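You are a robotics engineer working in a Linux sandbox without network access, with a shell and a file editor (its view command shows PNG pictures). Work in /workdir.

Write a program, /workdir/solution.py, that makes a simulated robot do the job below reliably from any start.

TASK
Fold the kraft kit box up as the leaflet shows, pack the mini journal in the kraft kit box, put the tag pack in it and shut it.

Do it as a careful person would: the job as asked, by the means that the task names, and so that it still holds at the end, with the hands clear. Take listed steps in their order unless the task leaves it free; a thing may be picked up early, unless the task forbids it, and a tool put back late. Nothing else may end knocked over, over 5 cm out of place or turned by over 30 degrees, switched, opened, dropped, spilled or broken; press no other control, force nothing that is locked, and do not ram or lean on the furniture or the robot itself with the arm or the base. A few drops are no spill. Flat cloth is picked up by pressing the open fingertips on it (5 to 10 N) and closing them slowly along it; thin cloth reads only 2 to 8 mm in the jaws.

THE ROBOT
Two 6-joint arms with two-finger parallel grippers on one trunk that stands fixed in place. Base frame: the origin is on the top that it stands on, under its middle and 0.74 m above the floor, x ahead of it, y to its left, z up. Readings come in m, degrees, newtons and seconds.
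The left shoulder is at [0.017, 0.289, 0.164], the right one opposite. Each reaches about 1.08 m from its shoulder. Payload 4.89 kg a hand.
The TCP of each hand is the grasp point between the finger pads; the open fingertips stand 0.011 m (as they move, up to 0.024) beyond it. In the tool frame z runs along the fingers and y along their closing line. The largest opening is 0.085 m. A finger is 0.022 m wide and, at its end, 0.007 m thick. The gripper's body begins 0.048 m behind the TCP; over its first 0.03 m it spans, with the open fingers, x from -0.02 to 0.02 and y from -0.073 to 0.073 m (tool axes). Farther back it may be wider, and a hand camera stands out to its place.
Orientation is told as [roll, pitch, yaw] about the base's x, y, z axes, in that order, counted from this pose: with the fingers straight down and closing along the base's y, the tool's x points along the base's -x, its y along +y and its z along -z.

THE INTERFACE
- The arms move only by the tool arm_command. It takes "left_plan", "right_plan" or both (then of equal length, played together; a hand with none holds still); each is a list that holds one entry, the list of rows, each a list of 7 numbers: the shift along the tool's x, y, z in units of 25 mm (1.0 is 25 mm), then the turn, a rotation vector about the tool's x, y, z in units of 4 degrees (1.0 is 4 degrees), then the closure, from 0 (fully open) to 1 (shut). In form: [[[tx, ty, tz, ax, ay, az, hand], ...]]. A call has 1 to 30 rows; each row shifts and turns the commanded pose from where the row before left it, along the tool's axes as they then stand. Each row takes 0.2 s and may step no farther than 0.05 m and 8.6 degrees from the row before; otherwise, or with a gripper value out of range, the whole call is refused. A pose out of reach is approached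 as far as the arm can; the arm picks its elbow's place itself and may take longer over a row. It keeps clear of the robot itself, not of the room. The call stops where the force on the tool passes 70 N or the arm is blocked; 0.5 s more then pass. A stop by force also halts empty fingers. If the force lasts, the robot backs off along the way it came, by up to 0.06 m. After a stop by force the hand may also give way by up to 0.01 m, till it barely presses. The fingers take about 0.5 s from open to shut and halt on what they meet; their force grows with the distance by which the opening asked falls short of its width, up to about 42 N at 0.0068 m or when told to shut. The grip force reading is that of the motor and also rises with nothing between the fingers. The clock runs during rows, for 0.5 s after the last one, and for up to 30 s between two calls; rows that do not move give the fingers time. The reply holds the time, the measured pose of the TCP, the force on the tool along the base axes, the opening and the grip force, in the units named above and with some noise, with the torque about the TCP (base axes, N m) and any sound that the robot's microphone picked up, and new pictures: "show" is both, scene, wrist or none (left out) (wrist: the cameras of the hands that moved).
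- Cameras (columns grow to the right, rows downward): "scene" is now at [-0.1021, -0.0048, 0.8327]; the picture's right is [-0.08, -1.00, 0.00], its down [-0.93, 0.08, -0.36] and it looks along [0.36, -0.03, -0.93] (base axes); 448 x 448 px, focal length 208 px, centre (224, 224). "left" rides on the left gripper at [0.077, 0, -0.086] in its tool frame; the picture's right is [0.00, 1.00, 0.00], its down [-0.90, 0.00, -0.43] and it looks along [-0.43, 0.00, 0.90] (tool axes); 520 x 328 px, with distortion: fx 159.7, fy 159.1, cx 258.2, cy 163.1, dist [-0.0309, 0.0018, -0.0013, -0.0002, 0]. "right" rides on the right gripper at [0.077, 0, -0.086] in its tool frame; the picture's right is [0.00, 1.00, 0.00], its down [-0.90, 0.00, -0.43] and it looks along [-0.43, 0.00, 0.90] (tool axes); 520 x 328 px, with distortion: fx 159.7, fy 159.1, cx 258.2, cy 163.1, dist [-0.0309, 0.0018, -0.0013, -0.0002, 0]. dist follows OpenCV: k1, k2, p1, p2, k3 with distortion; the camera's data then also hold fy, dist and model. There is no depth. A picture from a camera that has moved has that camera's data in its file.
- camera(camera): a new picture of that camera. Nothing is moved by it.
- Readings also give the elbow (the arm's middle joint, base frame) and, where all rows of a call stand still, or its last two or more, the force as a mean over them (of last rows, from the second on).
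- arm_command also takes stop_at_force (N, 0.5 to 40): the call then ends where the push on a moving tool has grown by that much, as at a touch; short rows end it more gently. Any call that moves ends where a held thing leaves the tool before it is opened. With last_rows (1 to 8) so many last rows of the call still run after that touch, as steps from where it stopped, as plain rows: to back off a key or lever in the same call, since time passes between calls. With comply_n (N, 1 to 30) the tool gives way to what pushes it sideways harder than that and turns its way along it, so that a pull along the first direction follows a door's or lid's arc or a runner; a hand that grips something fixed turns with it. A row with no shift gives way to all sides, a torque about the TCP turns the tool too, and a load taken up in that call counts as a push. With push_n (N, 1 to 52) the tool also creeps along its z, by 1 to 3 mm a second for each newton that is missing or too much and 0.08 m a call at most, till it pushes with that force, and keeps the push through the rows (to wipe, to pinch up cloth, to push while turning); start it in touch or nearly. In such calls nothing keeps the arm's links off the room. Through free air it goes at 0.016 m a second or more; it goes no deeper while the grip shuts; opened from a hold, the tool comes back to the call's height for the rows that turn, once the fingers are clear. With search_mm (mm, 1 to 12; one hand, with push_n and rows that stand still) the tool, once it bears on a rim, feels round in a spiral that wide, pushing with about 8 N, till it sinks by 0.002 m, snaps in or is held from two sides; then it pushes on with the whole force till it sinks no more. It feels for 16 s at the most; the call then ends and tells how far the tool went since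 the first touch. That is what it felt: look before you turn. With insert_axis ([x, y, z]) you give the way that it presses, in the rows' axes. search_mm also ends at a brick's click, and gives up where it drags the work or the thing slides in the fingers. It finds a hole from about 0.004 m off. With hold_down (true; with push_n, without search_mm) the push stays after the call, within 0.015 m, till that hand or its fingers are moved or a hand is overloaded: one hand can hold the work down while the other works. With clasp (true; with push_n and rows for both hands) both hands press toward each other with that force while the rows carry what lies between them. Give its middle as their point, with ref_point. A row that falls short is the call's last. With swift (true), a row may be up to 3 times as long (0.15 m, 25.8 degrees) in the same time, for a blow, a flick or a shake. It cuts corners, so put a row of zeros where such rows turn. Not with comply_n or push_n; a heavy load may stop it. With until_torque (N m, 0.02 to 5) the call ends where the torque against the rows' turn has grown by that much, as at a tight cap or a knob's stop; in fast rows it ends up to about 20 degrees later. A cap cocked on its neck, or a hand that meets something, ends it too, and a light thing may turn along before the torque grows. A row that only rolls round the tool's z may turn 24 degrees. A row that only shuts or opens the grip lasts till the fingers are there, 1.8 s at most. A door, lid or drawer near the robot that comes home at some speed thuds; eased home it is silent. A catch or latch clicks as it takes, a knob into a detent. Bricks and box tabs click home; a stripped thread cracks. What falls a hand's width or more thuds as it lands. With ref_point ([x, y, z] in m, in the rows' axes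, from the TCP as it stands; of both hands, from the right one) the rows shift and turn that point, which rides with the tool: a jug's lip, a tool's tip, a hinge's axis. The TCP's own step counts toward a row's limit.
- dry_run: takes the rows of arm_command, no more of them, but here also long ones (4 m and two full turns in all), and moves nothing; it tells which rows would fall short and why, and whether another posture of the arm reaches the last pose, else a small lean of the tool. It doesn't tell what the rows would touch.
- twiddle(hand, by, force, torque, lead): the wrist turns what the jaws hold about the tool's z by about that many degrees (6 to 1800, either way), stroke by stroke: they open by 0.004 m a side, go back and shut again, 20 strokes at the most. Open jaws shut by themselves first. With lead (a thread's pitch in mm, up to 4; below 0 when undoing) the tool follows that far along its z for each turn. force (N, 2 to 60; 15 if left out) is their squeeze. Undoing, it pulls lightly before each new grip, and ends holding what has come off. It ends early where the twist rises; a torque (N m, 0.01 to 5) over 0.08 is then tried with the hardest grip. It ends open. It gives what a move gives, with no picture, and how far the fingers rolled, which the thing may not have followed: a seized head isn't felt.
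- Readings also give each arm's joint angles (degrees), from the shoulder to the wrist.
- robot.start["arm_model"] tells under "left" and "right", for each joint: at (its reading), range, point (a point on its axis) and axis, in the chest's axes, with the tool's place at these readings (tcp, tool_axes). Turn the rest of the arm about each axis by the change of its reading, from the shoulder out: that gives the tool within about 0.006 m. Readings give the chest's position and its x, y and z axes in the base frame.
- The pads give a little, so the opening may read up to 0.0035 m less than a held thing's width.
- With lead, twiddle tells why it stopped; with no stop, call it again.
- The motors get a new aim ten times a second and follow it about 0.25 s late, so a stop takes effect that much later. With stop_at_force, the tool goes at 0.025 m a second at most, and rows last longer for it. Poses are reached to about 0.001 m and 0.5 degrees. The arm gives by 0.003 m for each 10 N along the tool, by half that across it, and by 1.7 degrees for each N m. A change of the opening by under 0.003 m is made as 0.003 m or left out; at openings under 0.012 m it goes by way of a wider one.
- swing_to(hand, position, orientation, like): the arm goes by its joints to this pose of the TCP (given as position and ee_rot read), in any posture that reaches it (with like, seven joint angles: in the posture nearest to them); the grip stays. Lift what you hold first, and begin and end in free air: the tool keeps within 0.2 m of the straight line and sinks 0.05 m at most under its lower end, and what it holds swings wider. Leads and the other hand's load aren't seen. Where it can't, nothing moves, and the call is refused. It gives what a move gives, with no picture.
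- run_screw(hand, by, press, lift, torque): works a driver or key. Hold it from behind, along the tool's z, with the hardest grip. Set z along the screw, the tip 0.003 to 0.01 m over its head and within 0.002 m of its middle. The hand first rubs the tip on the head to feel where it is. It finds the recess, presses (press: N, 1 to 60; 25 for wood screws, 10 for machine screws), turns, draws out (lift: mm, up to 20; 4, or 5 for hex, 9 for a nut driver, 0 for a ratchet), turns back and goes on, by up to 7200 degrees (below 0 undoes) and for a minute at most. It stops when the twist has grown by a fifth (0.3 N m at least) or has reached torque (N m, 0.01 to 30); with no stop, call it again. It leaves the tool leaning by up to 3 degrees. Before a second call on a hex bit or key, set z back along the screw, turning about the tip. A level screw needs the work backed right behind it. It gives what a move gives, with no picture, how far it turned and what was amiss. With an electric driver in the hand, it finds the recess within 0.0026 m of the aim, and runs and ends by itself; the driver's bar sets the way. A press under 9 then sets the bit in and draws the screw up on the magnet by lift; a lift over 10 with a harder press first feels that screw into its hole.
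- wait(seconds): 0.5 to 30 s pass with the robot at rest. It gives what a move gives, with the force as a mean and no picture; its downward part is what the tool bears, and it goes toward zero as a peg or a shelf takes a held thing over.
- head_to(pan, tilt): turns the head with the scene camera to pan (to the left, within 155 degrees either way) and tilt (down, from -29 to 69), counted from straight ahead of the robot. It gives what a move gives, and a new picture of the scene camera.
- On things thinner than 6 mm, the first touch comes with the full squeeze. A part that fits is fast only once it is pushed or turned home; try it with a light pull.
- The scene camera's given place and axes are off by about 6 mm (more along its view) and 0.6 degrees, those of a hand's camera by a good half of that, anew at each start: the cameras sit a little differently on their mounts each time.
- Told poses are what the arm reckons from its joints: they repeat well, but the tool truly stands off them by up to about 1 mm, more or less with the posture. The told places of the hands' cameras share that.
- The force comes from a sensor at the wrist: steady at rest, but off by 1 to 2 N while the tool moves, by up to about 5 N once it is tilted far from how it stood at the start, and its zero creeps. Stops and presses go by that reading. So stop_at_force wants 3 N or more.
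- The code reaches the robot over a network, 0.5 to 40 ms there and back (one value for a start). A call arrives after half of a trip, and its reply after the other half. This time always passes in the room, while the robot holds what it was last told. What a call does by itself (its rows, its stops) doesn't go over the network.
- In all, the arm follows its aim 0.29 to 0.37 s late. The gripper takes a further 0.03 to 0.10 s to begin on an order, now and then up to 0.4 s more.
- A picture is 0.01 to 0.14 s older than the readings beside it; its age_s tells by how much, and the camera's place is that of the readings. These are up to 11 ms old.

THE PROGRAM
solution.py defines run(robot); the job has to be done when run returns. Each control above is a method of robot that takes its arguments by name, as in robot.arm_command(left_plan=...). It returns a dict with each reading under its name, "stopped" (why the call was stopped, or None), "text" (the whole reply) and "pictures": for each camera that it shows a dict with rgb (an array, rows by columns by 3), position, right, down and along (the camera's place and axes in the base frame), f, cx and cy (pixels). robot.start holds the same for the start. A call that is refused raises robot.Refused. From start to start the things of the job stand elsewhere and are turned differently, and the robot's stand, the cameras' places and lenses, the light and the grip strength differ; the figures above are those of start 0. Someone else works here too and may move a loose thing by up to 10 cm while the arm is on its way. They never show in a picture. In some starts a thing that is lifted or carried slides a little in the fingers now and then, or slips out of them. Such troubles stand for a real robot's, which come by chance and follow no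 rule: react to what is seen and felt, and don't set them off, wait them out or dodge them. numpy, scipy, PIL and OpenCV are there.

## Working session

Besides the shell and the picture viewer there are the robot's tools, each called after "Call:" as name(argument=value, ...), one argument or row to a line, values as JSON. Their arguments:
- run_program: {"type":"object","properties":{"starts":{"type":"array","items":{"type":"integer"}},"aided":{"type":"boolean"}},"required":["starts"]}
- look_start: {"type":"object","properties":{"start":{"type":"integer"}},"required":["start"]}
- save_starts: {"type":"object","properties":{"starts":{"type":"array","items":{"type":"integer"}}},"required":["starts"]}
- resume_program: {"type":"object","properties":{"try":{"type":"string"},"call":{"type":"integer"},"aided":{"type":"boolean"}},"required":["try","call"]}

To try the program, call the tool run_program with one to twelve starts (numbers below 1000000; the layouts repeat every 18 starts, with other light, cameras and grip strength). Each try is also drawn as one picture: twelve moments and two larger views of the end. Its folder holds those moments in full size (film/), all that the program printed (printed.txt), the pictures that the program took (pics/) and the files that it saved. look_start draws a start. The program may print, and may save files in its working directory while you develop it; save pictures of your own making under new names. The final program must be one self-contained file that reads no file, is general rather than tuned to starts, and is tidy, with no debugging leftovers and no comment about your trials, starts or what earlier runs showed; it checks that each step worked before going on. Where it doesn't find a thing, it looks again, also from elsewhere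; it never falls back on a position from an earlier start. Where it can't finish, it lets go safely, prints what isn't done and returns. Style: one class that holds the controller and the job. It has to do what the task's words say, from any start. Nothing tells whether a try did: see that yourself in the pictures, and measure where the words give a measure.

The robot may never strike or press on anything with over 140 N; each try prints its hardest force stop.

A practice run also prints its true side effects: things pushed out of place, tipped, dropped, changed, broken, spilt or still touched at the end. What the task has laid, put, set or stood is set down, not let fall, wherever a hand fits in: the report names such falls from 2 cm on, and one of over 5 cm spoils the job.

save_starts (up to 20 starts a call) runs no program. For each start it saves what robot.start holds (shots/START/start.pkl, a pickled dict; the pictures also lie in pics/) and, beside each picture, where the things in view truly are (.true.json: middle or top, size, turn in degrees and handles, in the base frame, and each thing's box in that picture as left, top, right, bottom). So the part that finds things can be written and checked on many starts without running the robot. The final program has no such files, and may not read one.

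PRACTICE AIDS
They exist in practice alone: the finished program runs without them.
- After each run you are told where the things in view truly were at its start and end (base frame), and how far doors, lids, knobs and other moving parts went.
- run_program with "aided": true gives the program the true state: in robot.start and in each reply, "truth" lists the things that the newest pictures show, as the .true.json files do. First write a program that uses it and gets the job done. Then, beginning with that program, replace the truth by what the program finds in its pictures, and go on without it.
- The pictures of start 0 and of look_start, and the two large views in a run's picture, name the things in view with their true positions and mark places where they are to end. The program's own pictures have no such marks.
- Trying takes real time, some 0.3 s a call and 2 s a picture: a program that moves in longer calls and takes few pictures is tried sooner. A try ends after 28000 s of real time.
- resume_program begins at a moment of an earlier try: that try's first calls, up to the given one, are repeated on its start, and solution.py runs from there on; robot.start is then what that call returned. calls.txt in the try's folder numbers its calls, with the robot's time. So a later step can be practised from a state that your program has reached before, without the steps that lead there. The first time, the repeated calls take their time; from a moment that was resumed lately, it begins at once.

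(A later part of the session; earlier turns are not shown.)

View /workdir/z.png

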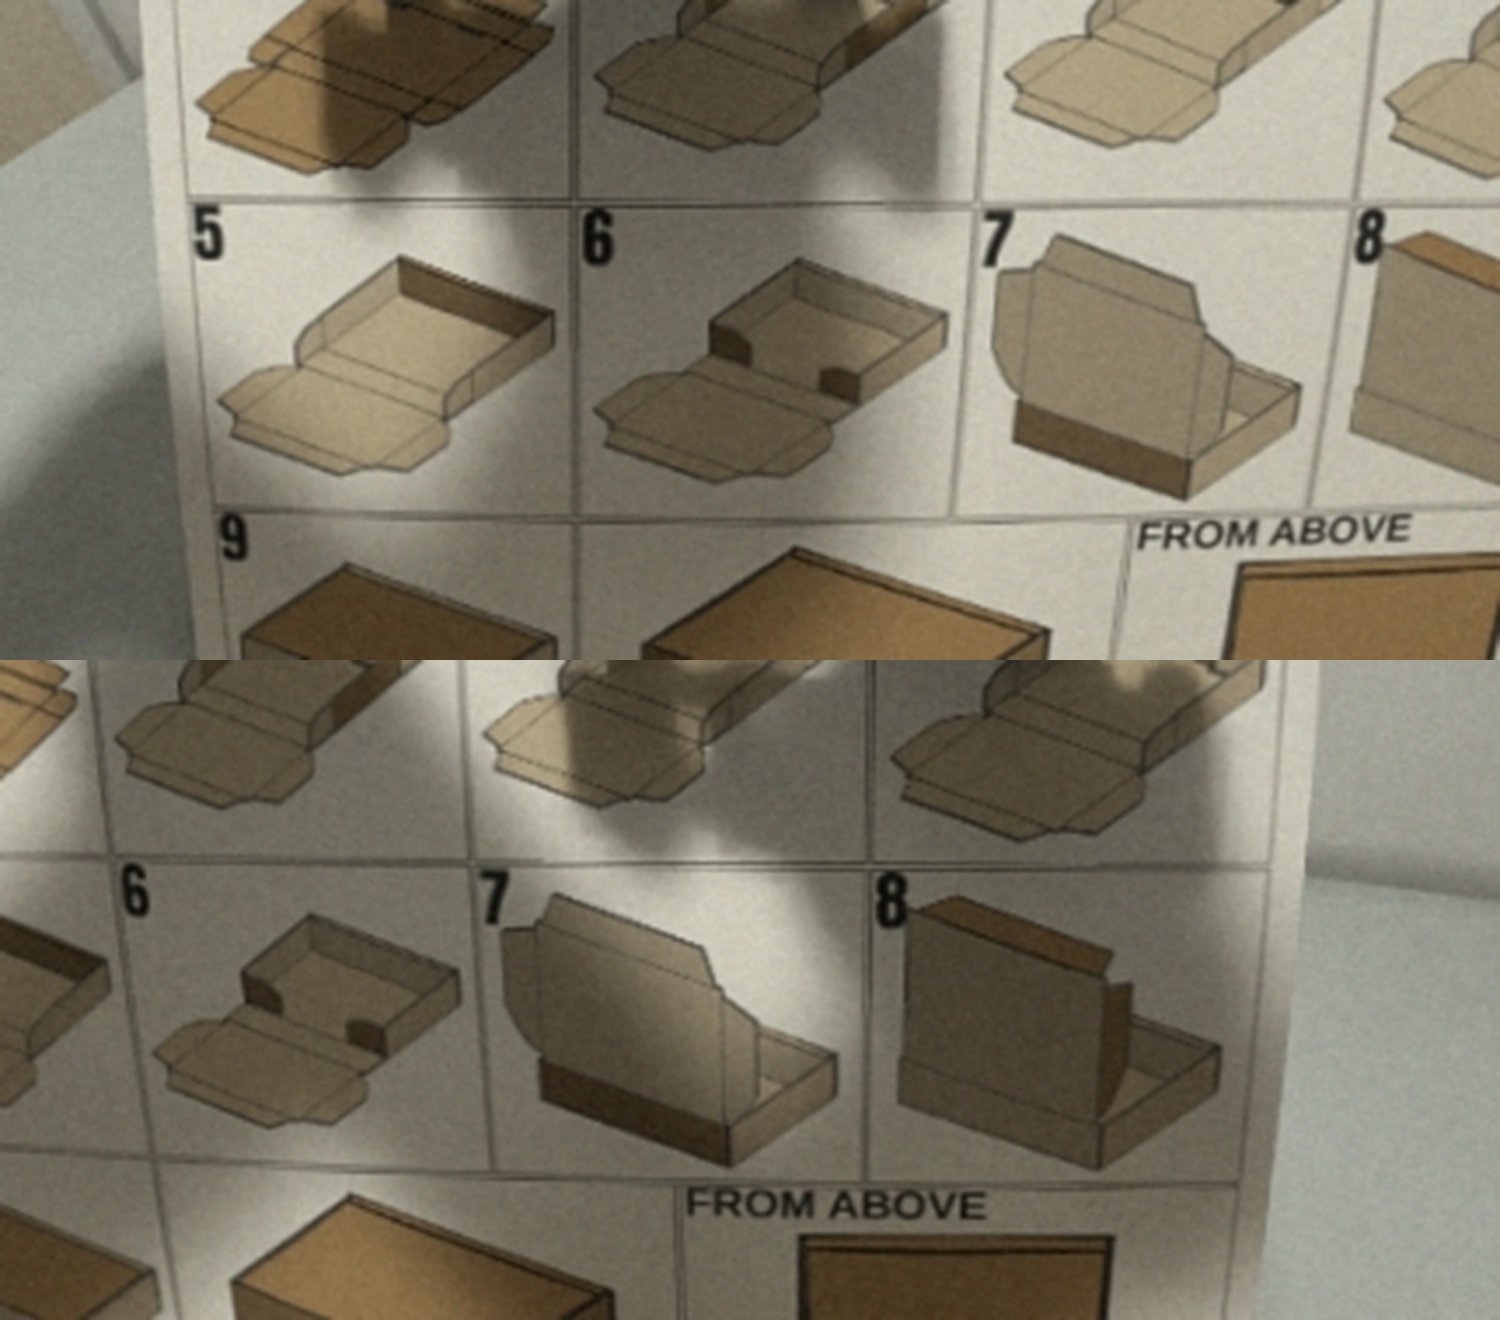

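```bash
cd /workdir/src; wc -l *.py; cat mk.sh; cat a_head.py a2_model.py b_ctrl.py
```

```text
  243 a2_model.py
   96 a_head.py
  161 b_ctrl.py
  115 c_look.py
  106 d_prep.py
  112 dev_base.py
  202 e_fold.py
   30 f1.py
   10 f2.py
   64 fake.py
  117 g_pack.py
   63 h_run.py
   29 t1.py
   16 t2.py
   17 v1.py
    8 v10.py
   13 v11.py
   20 v2.py
   31 v3.py
    8 v4.py
   18 v5.py
   17 v6.py
    6 v7.py
   15 v8.py
   12 v9.py
   24 vt.py
   15 x1.py
   29 x2.py
   14 x3.py
   14 x4.py
   12 x5.py
 1637 total
#!/bin/sh
# [X=exp.py] mk.sh LAST PROBE [run step]
cd /workdir/src; cat a_head.py a2_model.py b_ctrl.py c_look.py d_prep.py e_fold.py g_pack.py h_run.py dev_base.py $X > ../solution.py
python3 - "$@" >> ../solution.py <<'P'
import sys,pickle,glob
a=sys.argv[1:]; print('LAST=',a[0]); print('PROBE={',a[1],'}')
if len(a)>2:
    k,n,st=[x for x in pickle.load(open(glob.glob(f'/workdir/runs/{a[2]}/states.pkl')[0],'rb')) if x[0]==int(a[3])][0]
    print('RESUME=',st); print('resume at call',n,file=sys.stderr)
else: print('RESUME=None')
P
python3 -m py_compile ../solution.py
"""Folds the kraft kit box up, packs the mini journal and the tag pack in it and shuts it.

Lengths are in mm and angles in degrees. The box frame has its origin under the middle of the
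box's base, x toward the front wall and z up. A place on the table is (x, y, heading). A hand's
waypoint is (middle of the fingertips, tool axes, opening).
"""
import contextlib
import itertools
import re
from functools import partial
from types import SimpleNamespace

import cv2
import numpy as np
from scipy.optimize import least_squares
from scipy.spatial.transform import Rotation

HANDS = ("left", "right")
SIDE = {"left": 1, "right": -1}
OTHER = {"left": "right", "right": "left"}
UP = np.array([0.0, 0.0, 1.0])

TOOL_DOWN = np.diag([-1.0, 1.0, -1.0])  # tool axes at zero roll, pitch and yaw
ARM_FOOT = {"left": np.array([60.0, 420.0]), "right": np.array([60.0, -420.0])}
NEAREST_WRIST = 278.0  # an arm cannot fold its wrist closer to its foot
WRIST_TO_TIP = 266.0
WRIST_OFFSET = 134.0  # from the plane in which an arm bends
FULL_OPENING = 85.0
ROW_TIME = 0.2
EDGE = 11.0  # half the width of a finger
GIVE = 0.3  # of an arm, for each newton
WALL_GRIP = 7.5  # an opening that holds the double front wall without crushing it
CARRY = 51.5  # fingertips at this height take a thing just over the walls
HOVER = 1.2  # fingertips at this height clear the table and still meet an edge of the card

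# Where the box is worked on: every hand pose there is in reach and clear of the mast.
FRONT_STATION = (210.0, 20.0, -35.0)
BACK_STATION = (310.0, -70.0, -32.0)
PACK_STATION = (285.0, -55.0, -32.0)
FARTHEST_AHEAD = 385.0  # no corner of the blank swings out beyond this
# Pairs of opposite edges by which the blank can be held, while the panel named stands at this angle.
CLAMP_EDGES = [("front wall", 0, (135, 82.2), (135, -82.2)), ("left wing", 0, (-185, 112.9), (-185, -112.9)),
               ("left side", 0, (0, 125.5), (0, -125.5)), ("left side", 0, (116.2, 102), (-112, 102)),
               ("right side", 0, (116.2, -102), (-112, -102)), ("left side", 82, (0, 88), (0, -88))]

ITEM_SEAT = {"mini journal": (-3.0, -33.0), "tag pack": (-3.0, 38.0)}


def cos(angle):
    return np.cos(np.radians(angle))


def sin(angle):
    return np.sin(np.radians(angle))


def wrap(angle, middle=0.0):
    return (angle - middle + 180.0) % 360.0 - 180.0 + middle


def bearing(vector):
    return np.degrees(np.arctan2(vector[1], vector[0]))


def turn(angle, axis=UP):
    return Rotation.from_rotvec(np.radians(angle) * np.asarray(axis, float)).as_matrix()


def between(first, second, share):
    """The orientation that lies this share of the way from the first to the second."""
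    whole = Rotation.from_matrix(first.T @ second).as_rotvec()
    return first @ Rotation.from_rotvec(share * whole).as_matrix()


def tool_axes(camera, lean=0.0, toward=None):
    """Fingers down, the camera at one bearing, the wrist leaning toward that or another one."""
    toward = camera if toward is None else toward
    return turn(lean, (-sin(toward), cos(toward), 0)) @ turn(camera + 180) @ TOOL_DOWN


def tip_reach(opening):
    """How far the fingertips stand beyond the TCP."""
    return np.sqrt(57.0 ** 2 - (opening / 2 - 5.9) ** 2) - 32.7


def wrist_roll_middle(hand, tip, axes):
    """The camera's bearing at which the last joint stands in the middle of its range."""
    out = (tip - axes[:, 2] * WRIST_TO_TIP)[:2] - ARM_FOOT[hand]
    return bearing(out) + SIDE[hand] * (180 + np.degrees(np.arcsin(min(1.0, WRIST_OFFSET / np.linalg.norm(out)))))


def on_table(place, points):
    """Points given in the frame of a thing, in the robot's frame."""
    return np.asarray(points, float) @ turn(place[2]).T + (place[0], place[1], 0.0)


# ------------------------------------------------------------------------ the shapes of the things

CARD = 3.0
# Each panel of the flat blank: what it hangs on, and its corners anticlockwise, the crease first.
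# A name with "left" has a mirror image, "right".
BLANK = {
    "base": (None, [(-69, -86.5), (69, -86.5), (69, 86.5), (-69, 86.5)]),
    "left side": ("base", [(-65.7, 86.5), (65.7, 86.5), (65.7, 125.5), (-65.7, 125.5)]),
    "left front ear": ("left side", [(65.7, 123.7), (65.7, 91), (116.2, 91), (116.2, 113), (97, 123.7)]),
    "left back ear": ("left side", [(-65.7, 91), (-65.7, 123.7), (-94, 123.7), (-112, 113), (-112, 91)]),
    "front wall": ("base", [(69, 88), (69, -88), (108, -88), (108, 88)]),
    "wall top": ("front wall", [(108, 83.3), (108, -83.3), (115, -83.3), (115, 83.3)]),
    "inner wall": ("wall top", [(115, 83.3), (115, -83.3), (152.5, -81.3), (152.5, -64), (155.4, -62), (155.4, -32),
                                (152.5, -30), (152.5, 30), (155.4, 32), (155.4, 62), (152.5, 64), (152.5, 81.3)]),
    "back wall": ("base", [(-69, -88), (-69, 88), (-108, 88), (-108, -88)]),
    "lid": ("back wall", [(-108, -82), (-108, 82), (-236, 82), (-236, -82)]),
    "left wing": ("lid", [(-228.5, 82), (-112, 82), (-122, 96), (-134, 106.3), (-150, 112.9), (-217.5, 112.9)]),
    "flap": ("lid", [(-236, -78.5), (-236, 78.5), (-266.2, 64.5), (-266.2, -64.5)]),
}
BLANK.update({name.replace("left", "right"): (parent.replace("left", "right"),
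                                              [(x, -y) for x, y in corners[1::-1] + corners[:1:-1]])
              for name, (parent, corners) in list(BLANK.items()) if "left" in name})
CREASES = [name for name in BLANK if name != "base"]

BOX = "kraft kit box"
ITEM_SIZE = {"mini journal": (82.0, 57.0, 17.0), "tag pack": (85.0, 50.0, 16.5)}
# Colours as log(red / green) and log(blue / green), counted from the grey of the table.
COLOUR = {BOX: (0.16, -0.255), "mini journal": (0.27, -0.235), "tag pack": (-0.13, -0.078)}


def dotted(corners, spacing=6.0):
    corners = np.array(corners, float)
    return np.vstack([np.linspace(start, end, int(np.ceil(np.linalg.norm(end - start) / spacing)), endpoint=False)
                      for start, end in zip(corners, np.roll(corners, -1, axis=0))])


FLAT_RIMS = {name: dotted([(x, y, CARD / 2) for x, y in corners]) for name, (_, corners) in BLANK.items()}


def box_faces(folds):
    """Each panel's rim and half its thickness as a vector, with the creases at these angles."""
    placed = {}
    for name, (parent, corners) in BLANK.items():
        if parent is None:
            placed[name] = (np.eye(3), np.zeros(3))
            continue
        start, end = (np.array([*corner, CARD / 2]) for corner in corners[:2])
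        fold = turn(folds.get(name, 0.0), (end - start) / np.linalg.norm(end - start))
        axes, origin = placed[parent]
        placed[name] = (axes @ fold, origin + axes @ (start - fold @ start))
    return [(FLAT_RIMS[name] @ axes.T + origin, axes[:, 2] * CARD / 2) for name, (axes, origin) in placed.items()]


def item_faces(name, level=0.0):
    length, width, height = ITEM_SIZE[name]
    low = np.array([(-length, -width, 0), (length, -width, 0), (length, width, 0), (-length, width, 0)]) / 2 + level * UP
    high = low + height * UP
    faces = [low, high] + [(low[n - 1], low[n], high[n], high[n - 1]) for n in range(4)]
    return [(dotted(face, 4.0), np.zeros(3)) for face in faces]


def placed_faces(place, faces):
    return [(on_table(place, rim), turn(place[2]) @ half) for rim, half in faces]


def rim_points(faces):
    return (np.vstack([(rim + np.roll(rim, -1, axis=0)) / 2 for rim, _ in faces]),
            np.vstack([np.tile(half, (len(rim), 1)) for rim, half in faces]))


# ------------------------------------------------------------------------ pictures

def make_view(camera, picture):
    """A picture with its camera, and the colours in it counted from the table's grey."""
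    rgb = picture["rgb"].astype(np.float32) + 3
    soft = cv2.GaussianBlur(rgb, (0, 0), 0.8)
    chroma = np.log(soft[..., ::2] / soft[..., 1:2])
    grey = np.zeros(2)
    for limit in (0.2, 0.12, 0.06):
        near = (np.linalg.norm(chroma - grey, axis=2) < limit) & (soft[..., 1] > np.percentile(soft, 40))
        grey = np.median(chroma[near], axis=0) if near.any() else grey
    rgb[..., ::2] /= np.exp(grey).astype(np.float32)
    return SimpleNamespace(camera=camera, picture=picture, rgb=rgb, chroma=(chroma - grey).astype(np.float32),
                           lit=soft.max(axis=2) > 0.2 * np.percentile(soft, 95),
                           origin=np.multiply(picture["position"], 1000))


def project(view, points, mount_errors):
    picture, mount_error = view.picture, mount_errors[view.camera]
    local = (points - view.origin) @ np.array([picture["right"], picture["down"], picture["along"]]).T - mount_error[:3]
    local = local @ Rotation.from_rotvec(np.radians(mount_error[3:])).as_matrix()
    depth = np.maximum(local[..., 2], 1.0)
    x, y = np.clip(local[..., 0] / depth, -2.5, 2.5), np.clip(local[..., 1] / depth, -2.5, 2.5)
    k1, k2, p1, p2, k3 = picture.get("dist", np.zeros(5))
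    r2 = x * x + y * y
    scale = 1 + r2 * (k1 + r2 * (k2 + r2 * k3))
    x, y = x * scale + 2 * p1 * x * y + p2 * (r2 + 2 * x * x), y * scale + p1 * (r2 + 2 * y * y) + 2 * p2 * x * y
    return np.stack([picture["cx"] + picture["f"] * x, picture["cy"] + picture.get("fy", picture["f"]) * y], axis=-1)


def read(image, pixels):
    pixels = pixels.astype(np.float32)
    return cv2.remap(image.astype(np.float32), pixels[..., 0], pixels[..., 1], cv2.INTER_LINEAR)


def tint(view, colour):
    """How much of a colour each pixel has: 0 on the table, 1 on the thing."""
    return np.clip(view.chroma @ colour / np.dot(colour, colour), -0.2, 1.0)


def likeness(view, colour):
    off_hue = view.chroma @ (-colour[1], colour[0]) / np.linalg.norm(colour)
    return np.clip(2 * tint(view, colour) - 0.7, 0, 1) * np.exp(-0.5 * (off_hue / 0.05) ** 2) * view.lit


def greyness(view):
    return np.exp(-0.5 * (view.chroma ** 2).sum(axis=2) / 0.07 ** 2) * view.lit


def silhouette(view, faces, mount_errors):
    covered = np.zeros(view.lit.shape, np.uint8)
    for rim, _ in faces:
        cv2.fillPoly(covered, [np.round(project(view, rim, mount_errors) * 16).astype(np.int32)], 1, shift=4)
    return covered


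def card_covered(views, faces, mount_errors):
    """By how many pixels the card outweighs the table within a model's silhouettes."""
    return sum(((np.maximum(tint(view, COLOUR[BOX]), 0) - 0.5) * view.lit * silhouette(view, faces, mount_errors)).sum()
               for view in views)


def outline_matches(view, faces, mount_errors, colour, reach):
    """Pairs the rim points that stand out against the table with the edges seen near them.

    Gives how many there are in sight and, for those that have an edge within reach, their
    numbers, the face of the card that shows, the outward direction and the edge's pixel.
    """
    rims = [project(view, rim, mount_errors) for rim, _ in faces]
    points, halves = rim_points(faces)
    along = np.vstack([np.roll(rim, -1, axis=0) - rim for rim in rims])
    outward = along[:, ::-1] * (1, -1) / (np.linalg.norm(along, axis=1, keepdims=True) + 1e-9)
    pixels = project(view, points, mount_errors)
    probes = read(silhouette(view, faces, mount_errors),
                  pixels[:, None] + outward[:, None] * np.array([-2.5, -1.5, 1.5, 2.5])[:, None])
    sense = probes[:, :2].mean(axis=1) - probes[:, 2:].mean(axis=1)
    outward *= np.sign(sense)[:, None]
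    face = np.sign(((project(view, points + halves, mount_errors) - pixels) * outward).sum(axis=1))
    pixels = project(view, points + face[:, None] * halves, mount_errors)

    steps = np.arange(-reach - 4, reach + 4.1, 0.5)
    lines = pixels[:, None] + outward[:, None] * steps[:, None]
    tints, lit = read(tint(view, colour), lines), read(view.lit, lines)
    inner, outer, clear = (np.lib.stride_tricks.sliding_window_view(values, 17, axis=1)[..., part].mean(axis=2)
                           for values, part in ((tints, slice(0, 7)), (tints, slice(10, 17)), (lit, slice(0, 17))))
    fall = (inner - outer) * (clear > 0.95)
    best = np.argmax(fall - 0.15 * np.abs(steps[8:-8]) / reach, axis=1)
    rows = np.arange(len(best))
    in_sight = (np.abs(sense) > 0.6) & (clear[:, 2 * reach] > 0.95)
    found = np.flatnonzero(in_sight & (fall[rows, best] > 0.45) & (outer[rows, best] < 0.3))

    # Colour in excess of grey mixes linearly across a blurred edge, whatever shadow lies there.
    excess = read((view.rgb[..., ::2] - view.rgb[..., 1:2]) @ colour, lines)[found]
    excess = np.take_along_axis(excess, best[found, None] + np.arange(17), axis=1)
    full, empty = excess[:, :4].mean(axis=1), excess[:, -4:].mean(axis=1)
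    share = (excess[:, 4:-4].mean(axis=1) - empty) / np.maximum(full - empty, 1e-3)
    offset = steps[best[found] + 8] + 4.5 * (np.clip(share, 0, 1) - 0.5)
    return in_sight.sum(), found, face[found], outward[found], pixels[found] + outward[found] * offset[:, None]


def fit_outline(views, scene_of, guess, doubt, colour, reaches):
    """The numbers near a guess with which a model's outline best meets the edges in the views.

    scene_of gives the model's faces and the cameras' mount errors for these numbers. Also
    tells what share of the outline in sight lies on an edge.
    """
    guess, doubt = np.array(guess, float), np.array(doubt, float)
    shift = np.zeros(len(guess))

    def misses(shift, matches):
        faces, mount_errors = scene_of(guess + shift * doubt)
        points, halves = rim_points(faces)
        return np.concatenate([
            ((project(view, points[found] + face[:, None] * halves[found], mount_errors) - edges) * outward).sum(axis=1)
            for view, (_, found, face, outward, edges) in zip(views, matches)])

    def softened(shift, matches, scale):
        miss = misses(shift, matches) / scale
        return np.concatenate([np.sign(miss) * np.sqrt(np.log1p(miss ** 2)), shift])

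    for reach in reaches:
        matches = [outline_matches(view, *scene_of(guess + shift * doubt), colour, reach) for view in views]
        shift = least_squares(softened, shift, args=(matches, max(0.7, reach / 4)), max_nfev=8).x
    good = (np.abs(misses(shift, matches)) < 1.2).sum()
    return guess + shift * doubt, good / max(80, sum(match[0] for match in matches))


def best_match(thing, ground, cell, faces, headings, allowed=True):
    """The cell and heading at which a map shows these faces with ground round them, and how well (to 1)."""
    half = int(max(np.linalg.norm(rim[:, :2], axis=1).max() for rim, _ in faces) / cell) + 7
    best = (-1.0, None, None)
    for heading in headings:
        inside = np.zeros((2 * half + 1, 2 * half + 1), np.uint8)
        for rim, _ in faces:
            cv2.fillPoly(inside, [np.round(on_table((0, 0, heading), rim)[:, :2] / cell + half).astype(np.int32)], 1)
        ring = cv2.dilate(inside, np.ones((9, 9))) - cv2.dilate(inside, np.ones((3, 3)))
        fill, surround = (cv2.filter2D(image, -1, (part / part.sum()).astype(np.float32), borderType=cv2.BORDER_CONSTANT)
                          for image, part in ((thing, inside), (ground - thing, ring)))
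        score = np.sqrt(np.clip(fill, 0, 1) * np.clip(surround, 0, 1)) * allowed
        spot = np.unravel_index(np.argmax(score), score.shape)
        best = max(best, (float(score[spot]), spot, heading))
    return best


def mapped(views, mount_errors, points, *kinds):
    """For each kind of pixel, how much the views show of it at these points."""
    seen = sum(read(np.dstack([view.lit, *(kind(view) for kind in kinds)]), project(view, points, mount_errors))
               for view in views)
    return np.moveaxis(seen[..., 1:] / np.maximum(seen[..., :1], 1.0), -1, 0)


def search_table(views, mount_errors, name, faces):
    """The place on the table that looks most like this thing, and how well."""
    top = max(rim[:, 2].max() for rim, _ in faces)
    grid = np.stack(np.meshgrid(np.arange(-300, 650, 4.0), np.arange(-650, 650, 4.0), top), axis=-1)[:, :, 0]
    thing, table = mapped(views, mount_errors, grid, partial(likeness, colour=COLOUR[name]), greyness)
    in_reach = (np.abs(grid[..., 0] - 230) < 250) & (np.abs(grid[..., 1]) < 520)
    headings = np.arange(-180.0, 180.0, 4.0) if name == BOX else np.arange(-90.0, 90.0, 7.5)
    score, spot, heading = best_match(thing, table, 4.0, faces, headings, in_reach)
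    return np.array([*grid[spot][:2], heading]), score


def search_box(views, mount_errors, name, box, level):
    """The place in the box frame that looks most like this thing at this level, and how well."""
    grid = np.stack(np.meshgrid(np.arange(-150, 150, 1.5), np.arange(-195, 195, 1.5), level + ITEM_SIZE[name][2]), axis=-1)[:, :, 0]
    thing, card = mapped(views, mount_errors, on_table(box, grid),
                         *(partial(likeness, colour=COLOUR[kind]) for kind in (name, BOX)))
    thing = np.clip(thing - card, 0, 1)
    near = (np.abs(grid[..., 0]) < 88) & (np.abs(grid[..., 1]) < 135)
    score, spot, heading = best_match(thing, 1 - thing, 1.5, item_faces(name), np.arange(-90.0, 90.0, 3.0), near)
    return np.array([*grid[spot][:2], heading]), score


class KitBoxPacker:
    def __init__(self, robot):
        self.robot = robot
        self.reply = robot.start
        self.aim = {hand: self.measured(hand) for hand in HANDS}
        self.mount_errors = {camera: np.zeros(6) for camera in (*HANDS, "scene")}
        self.calibrated = False
        self.box = None
        self.folds = dict.fromkeys(CREASES, 0.0)
        self.clicks = 0
        self.items = {}
        self.load = None  # the hand that carries a thing, and where it picked it up

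    # ---------------------------------------------------------------- moving the hands

    def measured(self, hand):
        axes = Rotation.from_euler("xyz", self.reply[hand + "_ee_rot"], degrees=True).as_matrix() @ TOOL_DOWN
        opening = float(np.clip(self.width(hand), 0.0, FULL_OPENING))
        return np.array(self.reply[hand + "_position"]) * 1000 + axes[:, 2] * tip_reach(opening), axes, opening

    def width(self, hand):
        return self.reply[hand + "_width"] * 1000

    def force(self, hand):
        """The force on a hand along the axes of the box."""
        return turn(-self.box[2]) @ self.reply.get(hand + "_mean force", self.reply[hand + "_wrist_force"])

    def trim(self, *hands):
        """Counts further moves from where these hands stand; the openings asked for stay."""
        for hand in hands:
            tip, axes, width = self.measured(hand)
            opening = self.aim[hand][2]
            self.aim[hand] = (tip + axes[:, 2] * (tip_reach(opening) - tip_reach(width)), axes, opening)

    def note(self, reply):
        self.reply = reply
        self.clicks += reply["text"].count("click")

    def pause(self, seconds):
        self.note(self.robot.wait(seconds=seconds))

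    def sample(self, paths, speed, spin):
        """One waypoint a row for each hand; the hands pass their n-th waypoints together."""
        tracks = {hand: [self.aim[hand]] for hand in paths}
        for n in range(max(map(len, paths.values()))):
            legs = {hand: (tracks[hand][-1], path[min(n, len(path) - 1)]) for hand, path in paths.items()}
            seconds = max(max(np.linalg.norm(end[0] - start[0]) / speed,
                              np.degrees(Rotation.from_matrix(start[1].T @ end[1]).magnitude()) / spin)
                          for start, end in legs.values())
            count = max(1, int(np.ceil(seconds / ROW_TIME - 1e-6)))
            for hand, (start, end) in legs.items():
                tracks[hand] += [(start[0] + (end[0] - start[0]) * share, between(start[1], end[1], share),
                                  start[2] + (end[2] - start[2]) * share)
                                 for share in np.arange(1, count + 1) / count]
        return {hand: track[1:] for hand, track in tracks.items()}

    def rows(self, hand, track):
        poses = [(tip - axes[:, 2] * tip_reach(opening), axes, opening)
                 for tip, axes, opening in [self.aim[hand]] + track]
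        return [[*map(float, before.T @ (tcp - start) / 25),
                 *map(float, np.degrees(Rotation.from_matrix(before.T @ axes).as_rotvec()) / 4),
                 float(np.clip(1 - opening / FULL_OPENING, 0, 1))]
                for (start, before, _), (tcp, axes, opening) in zip(poses, poses[1:])]

    def move(self, speed=120.0, spin=35.0, guard=None, push=None, **paths):
        """Runs the hands through their waypoints.

        A guard (N) ends the move at a touch, and tells so. With a push (N) the fingers keep
        pressing on what lies under them.
        """
        tracks = self.sample(paths, min(speed, 25.0) if guard else speed, spin)
        options = {"stop_at_force": guard} if guard else {"push_n": push} if push else {}
        length, done = len(next(iter(tracks.values()))), 0
        while done < length:
            part = {hand: track[done:done + 30] for hand, track in tracks.items()}
            self.note(self.robot.arm_command(**{hand + "_plan": [self.rows(hand, part[hand])] for hand in part}, **options))
            stop = self.reply["stopped"] or ""
            row = re.search(r"row (\d+)", stop)
            last = min(int(row.group(1)), 30) - 1 if row else -1
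            self.aim.update({hand: part[hand][last] for hand in part})
            if not stop and "out of reach" not in self.reply["text"]:
                done += 30
                continue
            tracks.update({hand: [self.aim[hand]] * length for hand in HANDS if hand not in tracks})
            self.trim(*HANDS)
            if "left the tool" in stop and row and not self.load:  # card has only shifted between the pads
                done += last
            elif guard and stop and "left the tool" not in stop:
                return True
            else:
                raise RuntimeError(stop or "a hand could not reach its place")
        return False

    def grip(self, hand, opening):
        """Sets the opening with the fingertips kept in place, and gives the width read."""
        self.move(**{hand: [(*self.aim[hand][:2], opening)] * 4})
        return self.width(hand)

    def raised(self, hand, height):
        tip, axes, opening = self.aim[hand]
        return np.array([tip[0], tip[1], max(tip[2], height)]), axes, opening

    def backed(self, hand, distance):
        tip, axes, opening = self.aim[hand]
        return tip - distance * axes[:, 2], axes, opening

    def route(self, hand, goal, height):
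        """Up to a height, then round the arm's foot to over the goal, without winding the wrist up."""
        start, foot = self.raised(hand, height), ARM_FOOT[hand]
        ends = [(np.linalg.norm(tip[:2] - foot), bearing(tip[:2] - foot), max(tip[2], height),
                 wrap(bearing(axes[:, 0]), wrist_roll_middle(hand, tip, axes))) for tip, axes, _ in (start, goal)]
        tilts = [turn(-end[3]) @ pose[1] for end, pose in zip(ends, (start, goal))]
        path = [start]
        for share in (0.25, 0.5, 0.75, 1.0):
            radius, angle, z, yaw = (1 - share) * np.array(ends[0]) + share * np.array(ends[1])
            tip = np.array([foot[0] + radius * cos(angle), foot[1] + radius * sin(angle), z])
            path.append((tip, turn(yaw) @ between(*tilts, share), goal[2]))
        return path

    def travel(self, height=75.0, **goals):
        """Takes the hands over everything lower than a height, and feels the last of the way down."""
        paths = {hand: self.route(hand, goal, height) for hand, goal in goals.items()}
        for hand, (tip, axes, opening) in goals.items():
            paths[hand].append((np.array([tip[0], tip[1], max(tip[2], 55.0)]), axes, opening))
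        self.move(speed=180.0, **paths)
        if any(tip[2] < 55 for tip, _, _ in goals.values()):
            self.descend(**goals)

    def descend(self, **goals):
        self.trim(*goals)
        if self.move(guard=12.0, **{hand: [goal] for hand, goal in goals.items()}):
            raise RuntimeError("a hand met something on its way down")

    def at(self, x, y, z, axes, opening=0.0):
        """A waypoint given in the box frame."""
        return on_table(self.box, (x, y, z)), turn(self.box[2]) @ axes, opening

    def resting(self, hand):
        return np.array([315.0, 275.0 * SIDE[hand], 160.0]), tool_axes(70 * SIDE[hand]), FULL_OPENING

    def reaching(self, hand, x, y, z, camera):
        """Shut fingers with their lowest corner at z; near the arm's foot the wrist leans away from it."""
        out = np.array([x, y]) - ARM_FOOT[hand]
        lean = np.degrees(np.arcsin(np.clip((NEAREST_WRIST - np.linalg.norm(out)) / WRIST_TO_TIP, 0, 0.6)))
        axes = tool_axes(camera, lean, bearing(out))
        return np.array([x, y, z + np.abs(axes[2, :2]) @ (EDGE, 4.0)]), axes, 0.0

    def let_go(self):
        """Puts back what is being carried, frees both hands and lifts them clear."""
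        if self.load:
            (hand, source), self.load = self.load, None
            if self.width(hand) > source[2] + 2.5:
                self.move(speed=90.0, **{hand: self.route(hand, source, CARRY)})
                self.move(guard=4.0, **{hand: [source]})
        self.aim = {hand: self.measured(hand) for hand in HANDS}
        opened = {hand: (tip, axes, min(FULL_OPENING, width + 14) if width > 1.5 else 0.0)
                  for hand, (tip, axes, width) in self.aim.items()}
        self.move(**{hand: [opened[hand]] * 4 for hand in HANDS})
        self.move(speed=50.0, **{hand: [self.backed(hand, 50.0)] for hand in HANDS})
        self.move(**{hand: [self.raised(hand, self.headroom())] for hand in HANDS})
```

```bash
cd /workdir/src; cat c_look.py d_prep.py
```

```text
    # ---------------------------------------------------------------- looking

    def look(self, *cameras):
        self.pause(0.5)
        return [make_view(camera, self.robot.camera(camera=camera)["pictures"][camera]) for camera in cameras]

    def headroom(self, *shapes):
        """A height at which the fingertips pass over the box as it stands, or may stand."""
        return max(rim[:, 2].max() for shape in (self.folds, *shapes) for rim, _ in box_faces(shape)) + 35

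    def overviews(self):
        """Yields pictures of the whole table, from other places each time."""
        for x, y, z, camera in ((240, 150, 280, 180), (300, 260, 260, 110), (330, 110, 330, 150)):
            self.travel(height=330.0, **{hand: (np.array([x, y * SIDE[hand], z], float),
                                                tool_axes(camera * SIDE[hand]), FULL_OPENING) for hand in HANDS})
            yield self.look(*HANDS, "scene")

    def fit_box(self, views, place, shape, loose=()):
        """The share of the box's outline that agrees with the views, its place and its loose creases."""
        names = [name for name in CREASES if shape[name] or name in loose]
        fitted, share = fit_outline(
            [view for view in views if view.camera in HANDS],
            lambda numbers: (placed_faces(numbers, box_faces(dict(zip(names, numbers[3:])))), self.mount_errors),
            [*place, *(shape[name] for name in names)], [8, 8, 3, *(8 if name in loose else 1.5 for name in names)],
            COLOUR[BOX], (14, 7, 3, 2) if self.calibrated else (14, 7, 4))
        return share, fitted[:3], {**shape, **{name: angle for name, angle in zip(names, fitted[3:]) if name in loose}}

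    def find_box(self, shapes=None, views=None):
        """Searches the table for the box, which has one of these shapes."""
        shapes = shapes or [self.folds]
        for views in itertools.chain([views] if views else [], self.overviews()):
            place, score = search_table(views, self.mount_errors, BOX, box_faces(shapes[0]))
            if not self.calibrated:
                if score > 0.65:
                    self.box = self.fit_box(views, place, shapes[0])[1]
                    return
                continue
            places = [place] + [self.box + (x, y, 0) for x in range(-80, 81, 40) for y in range(-80, 81, 40)]
            share, place, _ = max((self.fit_box(views, place, shape) for place in places for shape in shapes),
                                  key=lambda fit: fit[0])
            if share > 0.45:
                self.box = place
                return
        raise RuntimeError("the box is not to be seen")

    def look_at_box(self, goal=None):
        """Measures the box from both sides; each crease in the goal may or may not have got there."""
        goal = goal or {}
        choices = [(angle, self.folds[name]) if abs(angle - self.folds[name]) > 20 else (angle,)
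                   for name, angle in goal.items()]
        shapes = [{**self.folds, **dict(zip(goal, angles))} for angles in itertools.product(*choices)]
        for _ in range(2):
            self.travel(height=self.headroom(*shapes), **{
                hand: self.at(0, 105 * SIDE[hand], 170, tool_axes(90 * SIDE[hand]), FULL_OPENING) for hand in HANDS})
            views = self.look(*HANDS)
            fits = [self.fit_box(views, self.box, shape, goal) for shape in shapes]
            # Where the views leave it open, a crease is taken to be where it was bent to.
            merits = [card_covered(views, placed_faces(place, box_faces(fitted)), self.mount_errors)
                      + 35 * sum(shape[name] == angle for name, angle in goal.items())
                      for shape, (_, place, fitted) in zip(shapes, fits)]
            share, place, fitted = fits[int(np.argmax(merits))]
            if share > 0.5:
                self.box, self.folds = place, fitted
                return views
            self.find_box([self.folds] + shapes[:len(shapes) > 1])
        raise RuntimeError("the box does not have the shape expected")

    def calibrate(self):
        """Finds how the hand cameras sit on their mounts from views of the flat blank, all round."""
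        views = []
        for hand in HANDS:
            self.travel(height=120.0, **{OTHER[hand]: self.resting(OTHER[hand])})
            for camera, x, z in ((180, 0, 150), (90, -30, 200), (90, 60, 110), (30, 10, 150)):
                camera *= SIDE[hand]
                self.travel(height=110.0, **{hand: self.at(x - 45 * cos(camera), -45 * sin(camera), z,
                                                           tool_axes(camera), FULL_OPENING)})
                views += self.look(hand)
        flat = box_faces({})
        fitted, share = fit_outline(
            views, lambda numbers: (placed_faces(numbers, flat), {"left": numbers[3:9], "right": numbers[9:]}),
            [*self.box, *np.zeros(12)], [10, 10, 4] + 2 * [3, 3, 5, 0.5, 0.5, 0.5], COLOUR[BOX], (12, 6, 3, 2))
        if share < 0.65:
            raise RuntimeError("the views of the blank do not agree")
        self.box = fitted[:3]
        self.mount_errors.update(left=fitted[3:9], right=fitted[9:])
        self.calibrated = True

    def spot_item(self, name, views):
        """Takes a thing's place on the table from the views, if it is clearly in them."""
        faces = item_faces(name)
        place, score = search_table(views, self.mount_errors, name, faces)
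        if score < 0.55:
            return False
        nearest = min(views, key=lambda view: np.linalg.norm(view.origin - (*place[:2], 0)))
        self.items[name] = fit_outline([nearest], lambda numbers: (placed_faces(numbers, faces), self.mount_errors),
                                       place, [6, 6, 8], COLOUR[name], (6, 3, 2))[0]
        return True

    def nearer_hand(self, name):
        return "left" if self.items[name][1] > 0 else "right"

    def find_item(self, name):
        """Looks for a thing from beside the box, and failing that from farther off."""
        hand = self.nearer_hand(name)
        self.travel(height=self.headroom(), **{hand: self.resting(hand)})
        if not any(self.spot_item(name, views) for views in itertools.chain([self.look(hand)], self.overviews())):
            raise RuntimeError(f"the {name} is not to be seen")

    def survey(self):
        self.items = {}
        for views in self.overviews():
            if all([self.spot_item(name, views) for name in ITEM_SIZE if name not in self.items]):
                return self.find_box(views=views)
        raise RuntimeError("the things to be packed are not to be seen")

    # ---------------------------------------------------------------- making room

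    def parking_spot(self, hand):
        """Beside the stations and the blank, and where the hand can later pick a thing up."""
        rim = np.vstack([rim for rim, _ in placed_faces(self.box, box_faces(self.folds))])
        for y in np.arange(275.0, 330.0, 10.0) * SIDE[hand]:
            if np.linalg.norm(rim[:, :2] - (305.0, y), axis=1).min() > 65:
                break
        return np.array([305.0, y])

    def drag(self, hand, top, path):
        """Presses a fingertip on a thing of this height, and draws it along a path that is given on the table."""
        path = [(tip + (top - 2.2) * UP, axes, opening) for tip, axes, opening in path]
        self.travel(height=self.headroom() + 40, **{hand: (path[0][0] + 55 * UP, *path[0][1:])})
        self.trim(hand)
        if self.move(guard=5.0, **{hand: [(path[0][0] + 6 * UP, *path[0][1:])]}):  # it leans on something
            above = (self.aim[hand][0] - path[0][0])[2] * UP
            self.move(speed=10.0, push=6.0, **{hand: [(tip + above, axes, opening) for tip, axes, opening in path]})
            self.trim(hand)
        else:
            self.move(speed=8.0, **{hand: path[:1]})
            self.move(speed=35.0, **{hand: path[1:]})
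        self.move(speed=60.0, **{hand: [self.raised(hand, 70)]})

    def park(self, name):
        """Slides a thing out of the way of the folding."""
        for _ in range(4):
            hand = self.nearer_hand(name)
            spot = self.parking_spot(hand)
            if np.linalg.norm(self.items[name][:2] - spot) < 20:
                return
            self.drag(hand, ITEM_SIZE[name][2], [self.reaching(hand, *point, 0, bearing(point - ARM_FOOT[hand]) + 90 * SIDE[hand])
                                                 for point in np.linspace(self.items[name][:2], spot, 6)])
            self.find_item(name)
        raise RuntimeError(f"the {name} could not be moved aside")

    def clamp_spots(self, place, edges, gap):
        """Where the two fingers stand on the table, this far off two opposite edges of the blank."""
        across = np.subtract(*edges) / np.linalg.norm(np.subtract(*edges))
        return {hand: on_table(place, [*(edge + across * SIDE[hand] * (EDGE + gap)), 0])[:2]
                for hand, edge in zip(HANDS, edges)}

    def clamp_reach(self, places, edges):
        """Through how many of these places both hands can follow two edges of the blank."""
        for count, place in enumerate(places):
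            spots = self.clamp_spots(place, edges, 0.0 if count else 12.0)
            if not 40 < bearing(spots["left"] - spots["right"]) < 155 or any(
                    np.linalg.norm(spot) < 112 or np.linalg.norm(spot - ARM_FOOT[hand]) < 235
                    or spot[0] + SIDE[hand] * spot[1] < 130 for hand, spot in spots.items()):
                return count
        return len(places)

    def nudge_blank(self):
        """Turns and slides the blank toward its station, held lightly between two fingertips."""
        rim = np.vstack([rim for rim, _ in box_faces({})])
        goal = np.array([*FRONT_STATION[:2], wrap(FRONT_STATION[2], self.box[2])])
        places = np.linspace(self.box, goal, 3 + int(abs(goal[2] - self.box[2]) / 4))
        for place in places[1:]:
            place[0] -= max(0.0, on_table(place, rim)[:, 0].max() - FARTHEST_AHEAD)
        edges = max((pair[::order] for panel, angle, *pair in CLAMP_EDGES if abs(self.folds[panel] - angle) < 15
                     for order in (1, -1)),
                    key=lambda pair: self.clamp_reach(places, pair))
        places = places[:self.clamp_reach(places, edges)]
        if len(places) < 2:
            raise RuntimeError("no two edges of the blank are in reach")

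        def fingers(steps):
            paths = {hand: [] for hand in HANDS}
            for place, gap, z in steps:
                spots = self.clamp_spots(place, edges, gap)
                for hand in HANDS:
                    paths[hand].append(self.reaching(hand, *spots[hand], z, bearing(spots[hand] - spots[OTHER[hand]])))
            return paths

        self.travel(**{hand: path[0] for hand, path in fingers([(places[0], 12, 5)]).items()})
        self.trim(*HANDS)
        self.move(speed=15.0, **fingers([(places[0], 12, HOVER), (places[0], -0.8, HOVER)]))
        self.move(speed=40.0, spin=20.0, **fingers([(place, -0.8, HOVER) for place in places]))
        self.move(speed=40.0, **fingers([(places[-1], 6, HOVER), (places[-1], 8, 30)]))
        self.box = places[-1]

    def bring_to(self, station):
        """Slides the box to a station, unless it stands there."""
        for _ in range(9):
            if np.linalg.norm(self.box[:2] - station[:2]) < 13 and abs(wrap(self.box[2] - station[2])) < 4.5:
                self.box[2] = wrap(self.box[2])
                return
            if self.folds["front wall"] > 75:
                self.travel(height=self.headroom(), left=self.resting("left"))
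                self.take_wall("right", 0, 18)
                self.slide_box(station, 0, 18)
            else:
                self.nudge_blank()
            if self.calibrated:
                self.look_at_box()
            else:
                self.find_box()
        raise RuntimeError("the box could not be brought into reach")

    def prepare(self):
        self.survey()
        for name in ITEM_SIZE:
            self.park(name)
        self.bring_to(FRONT_STATION)
        self.calibrate()
```

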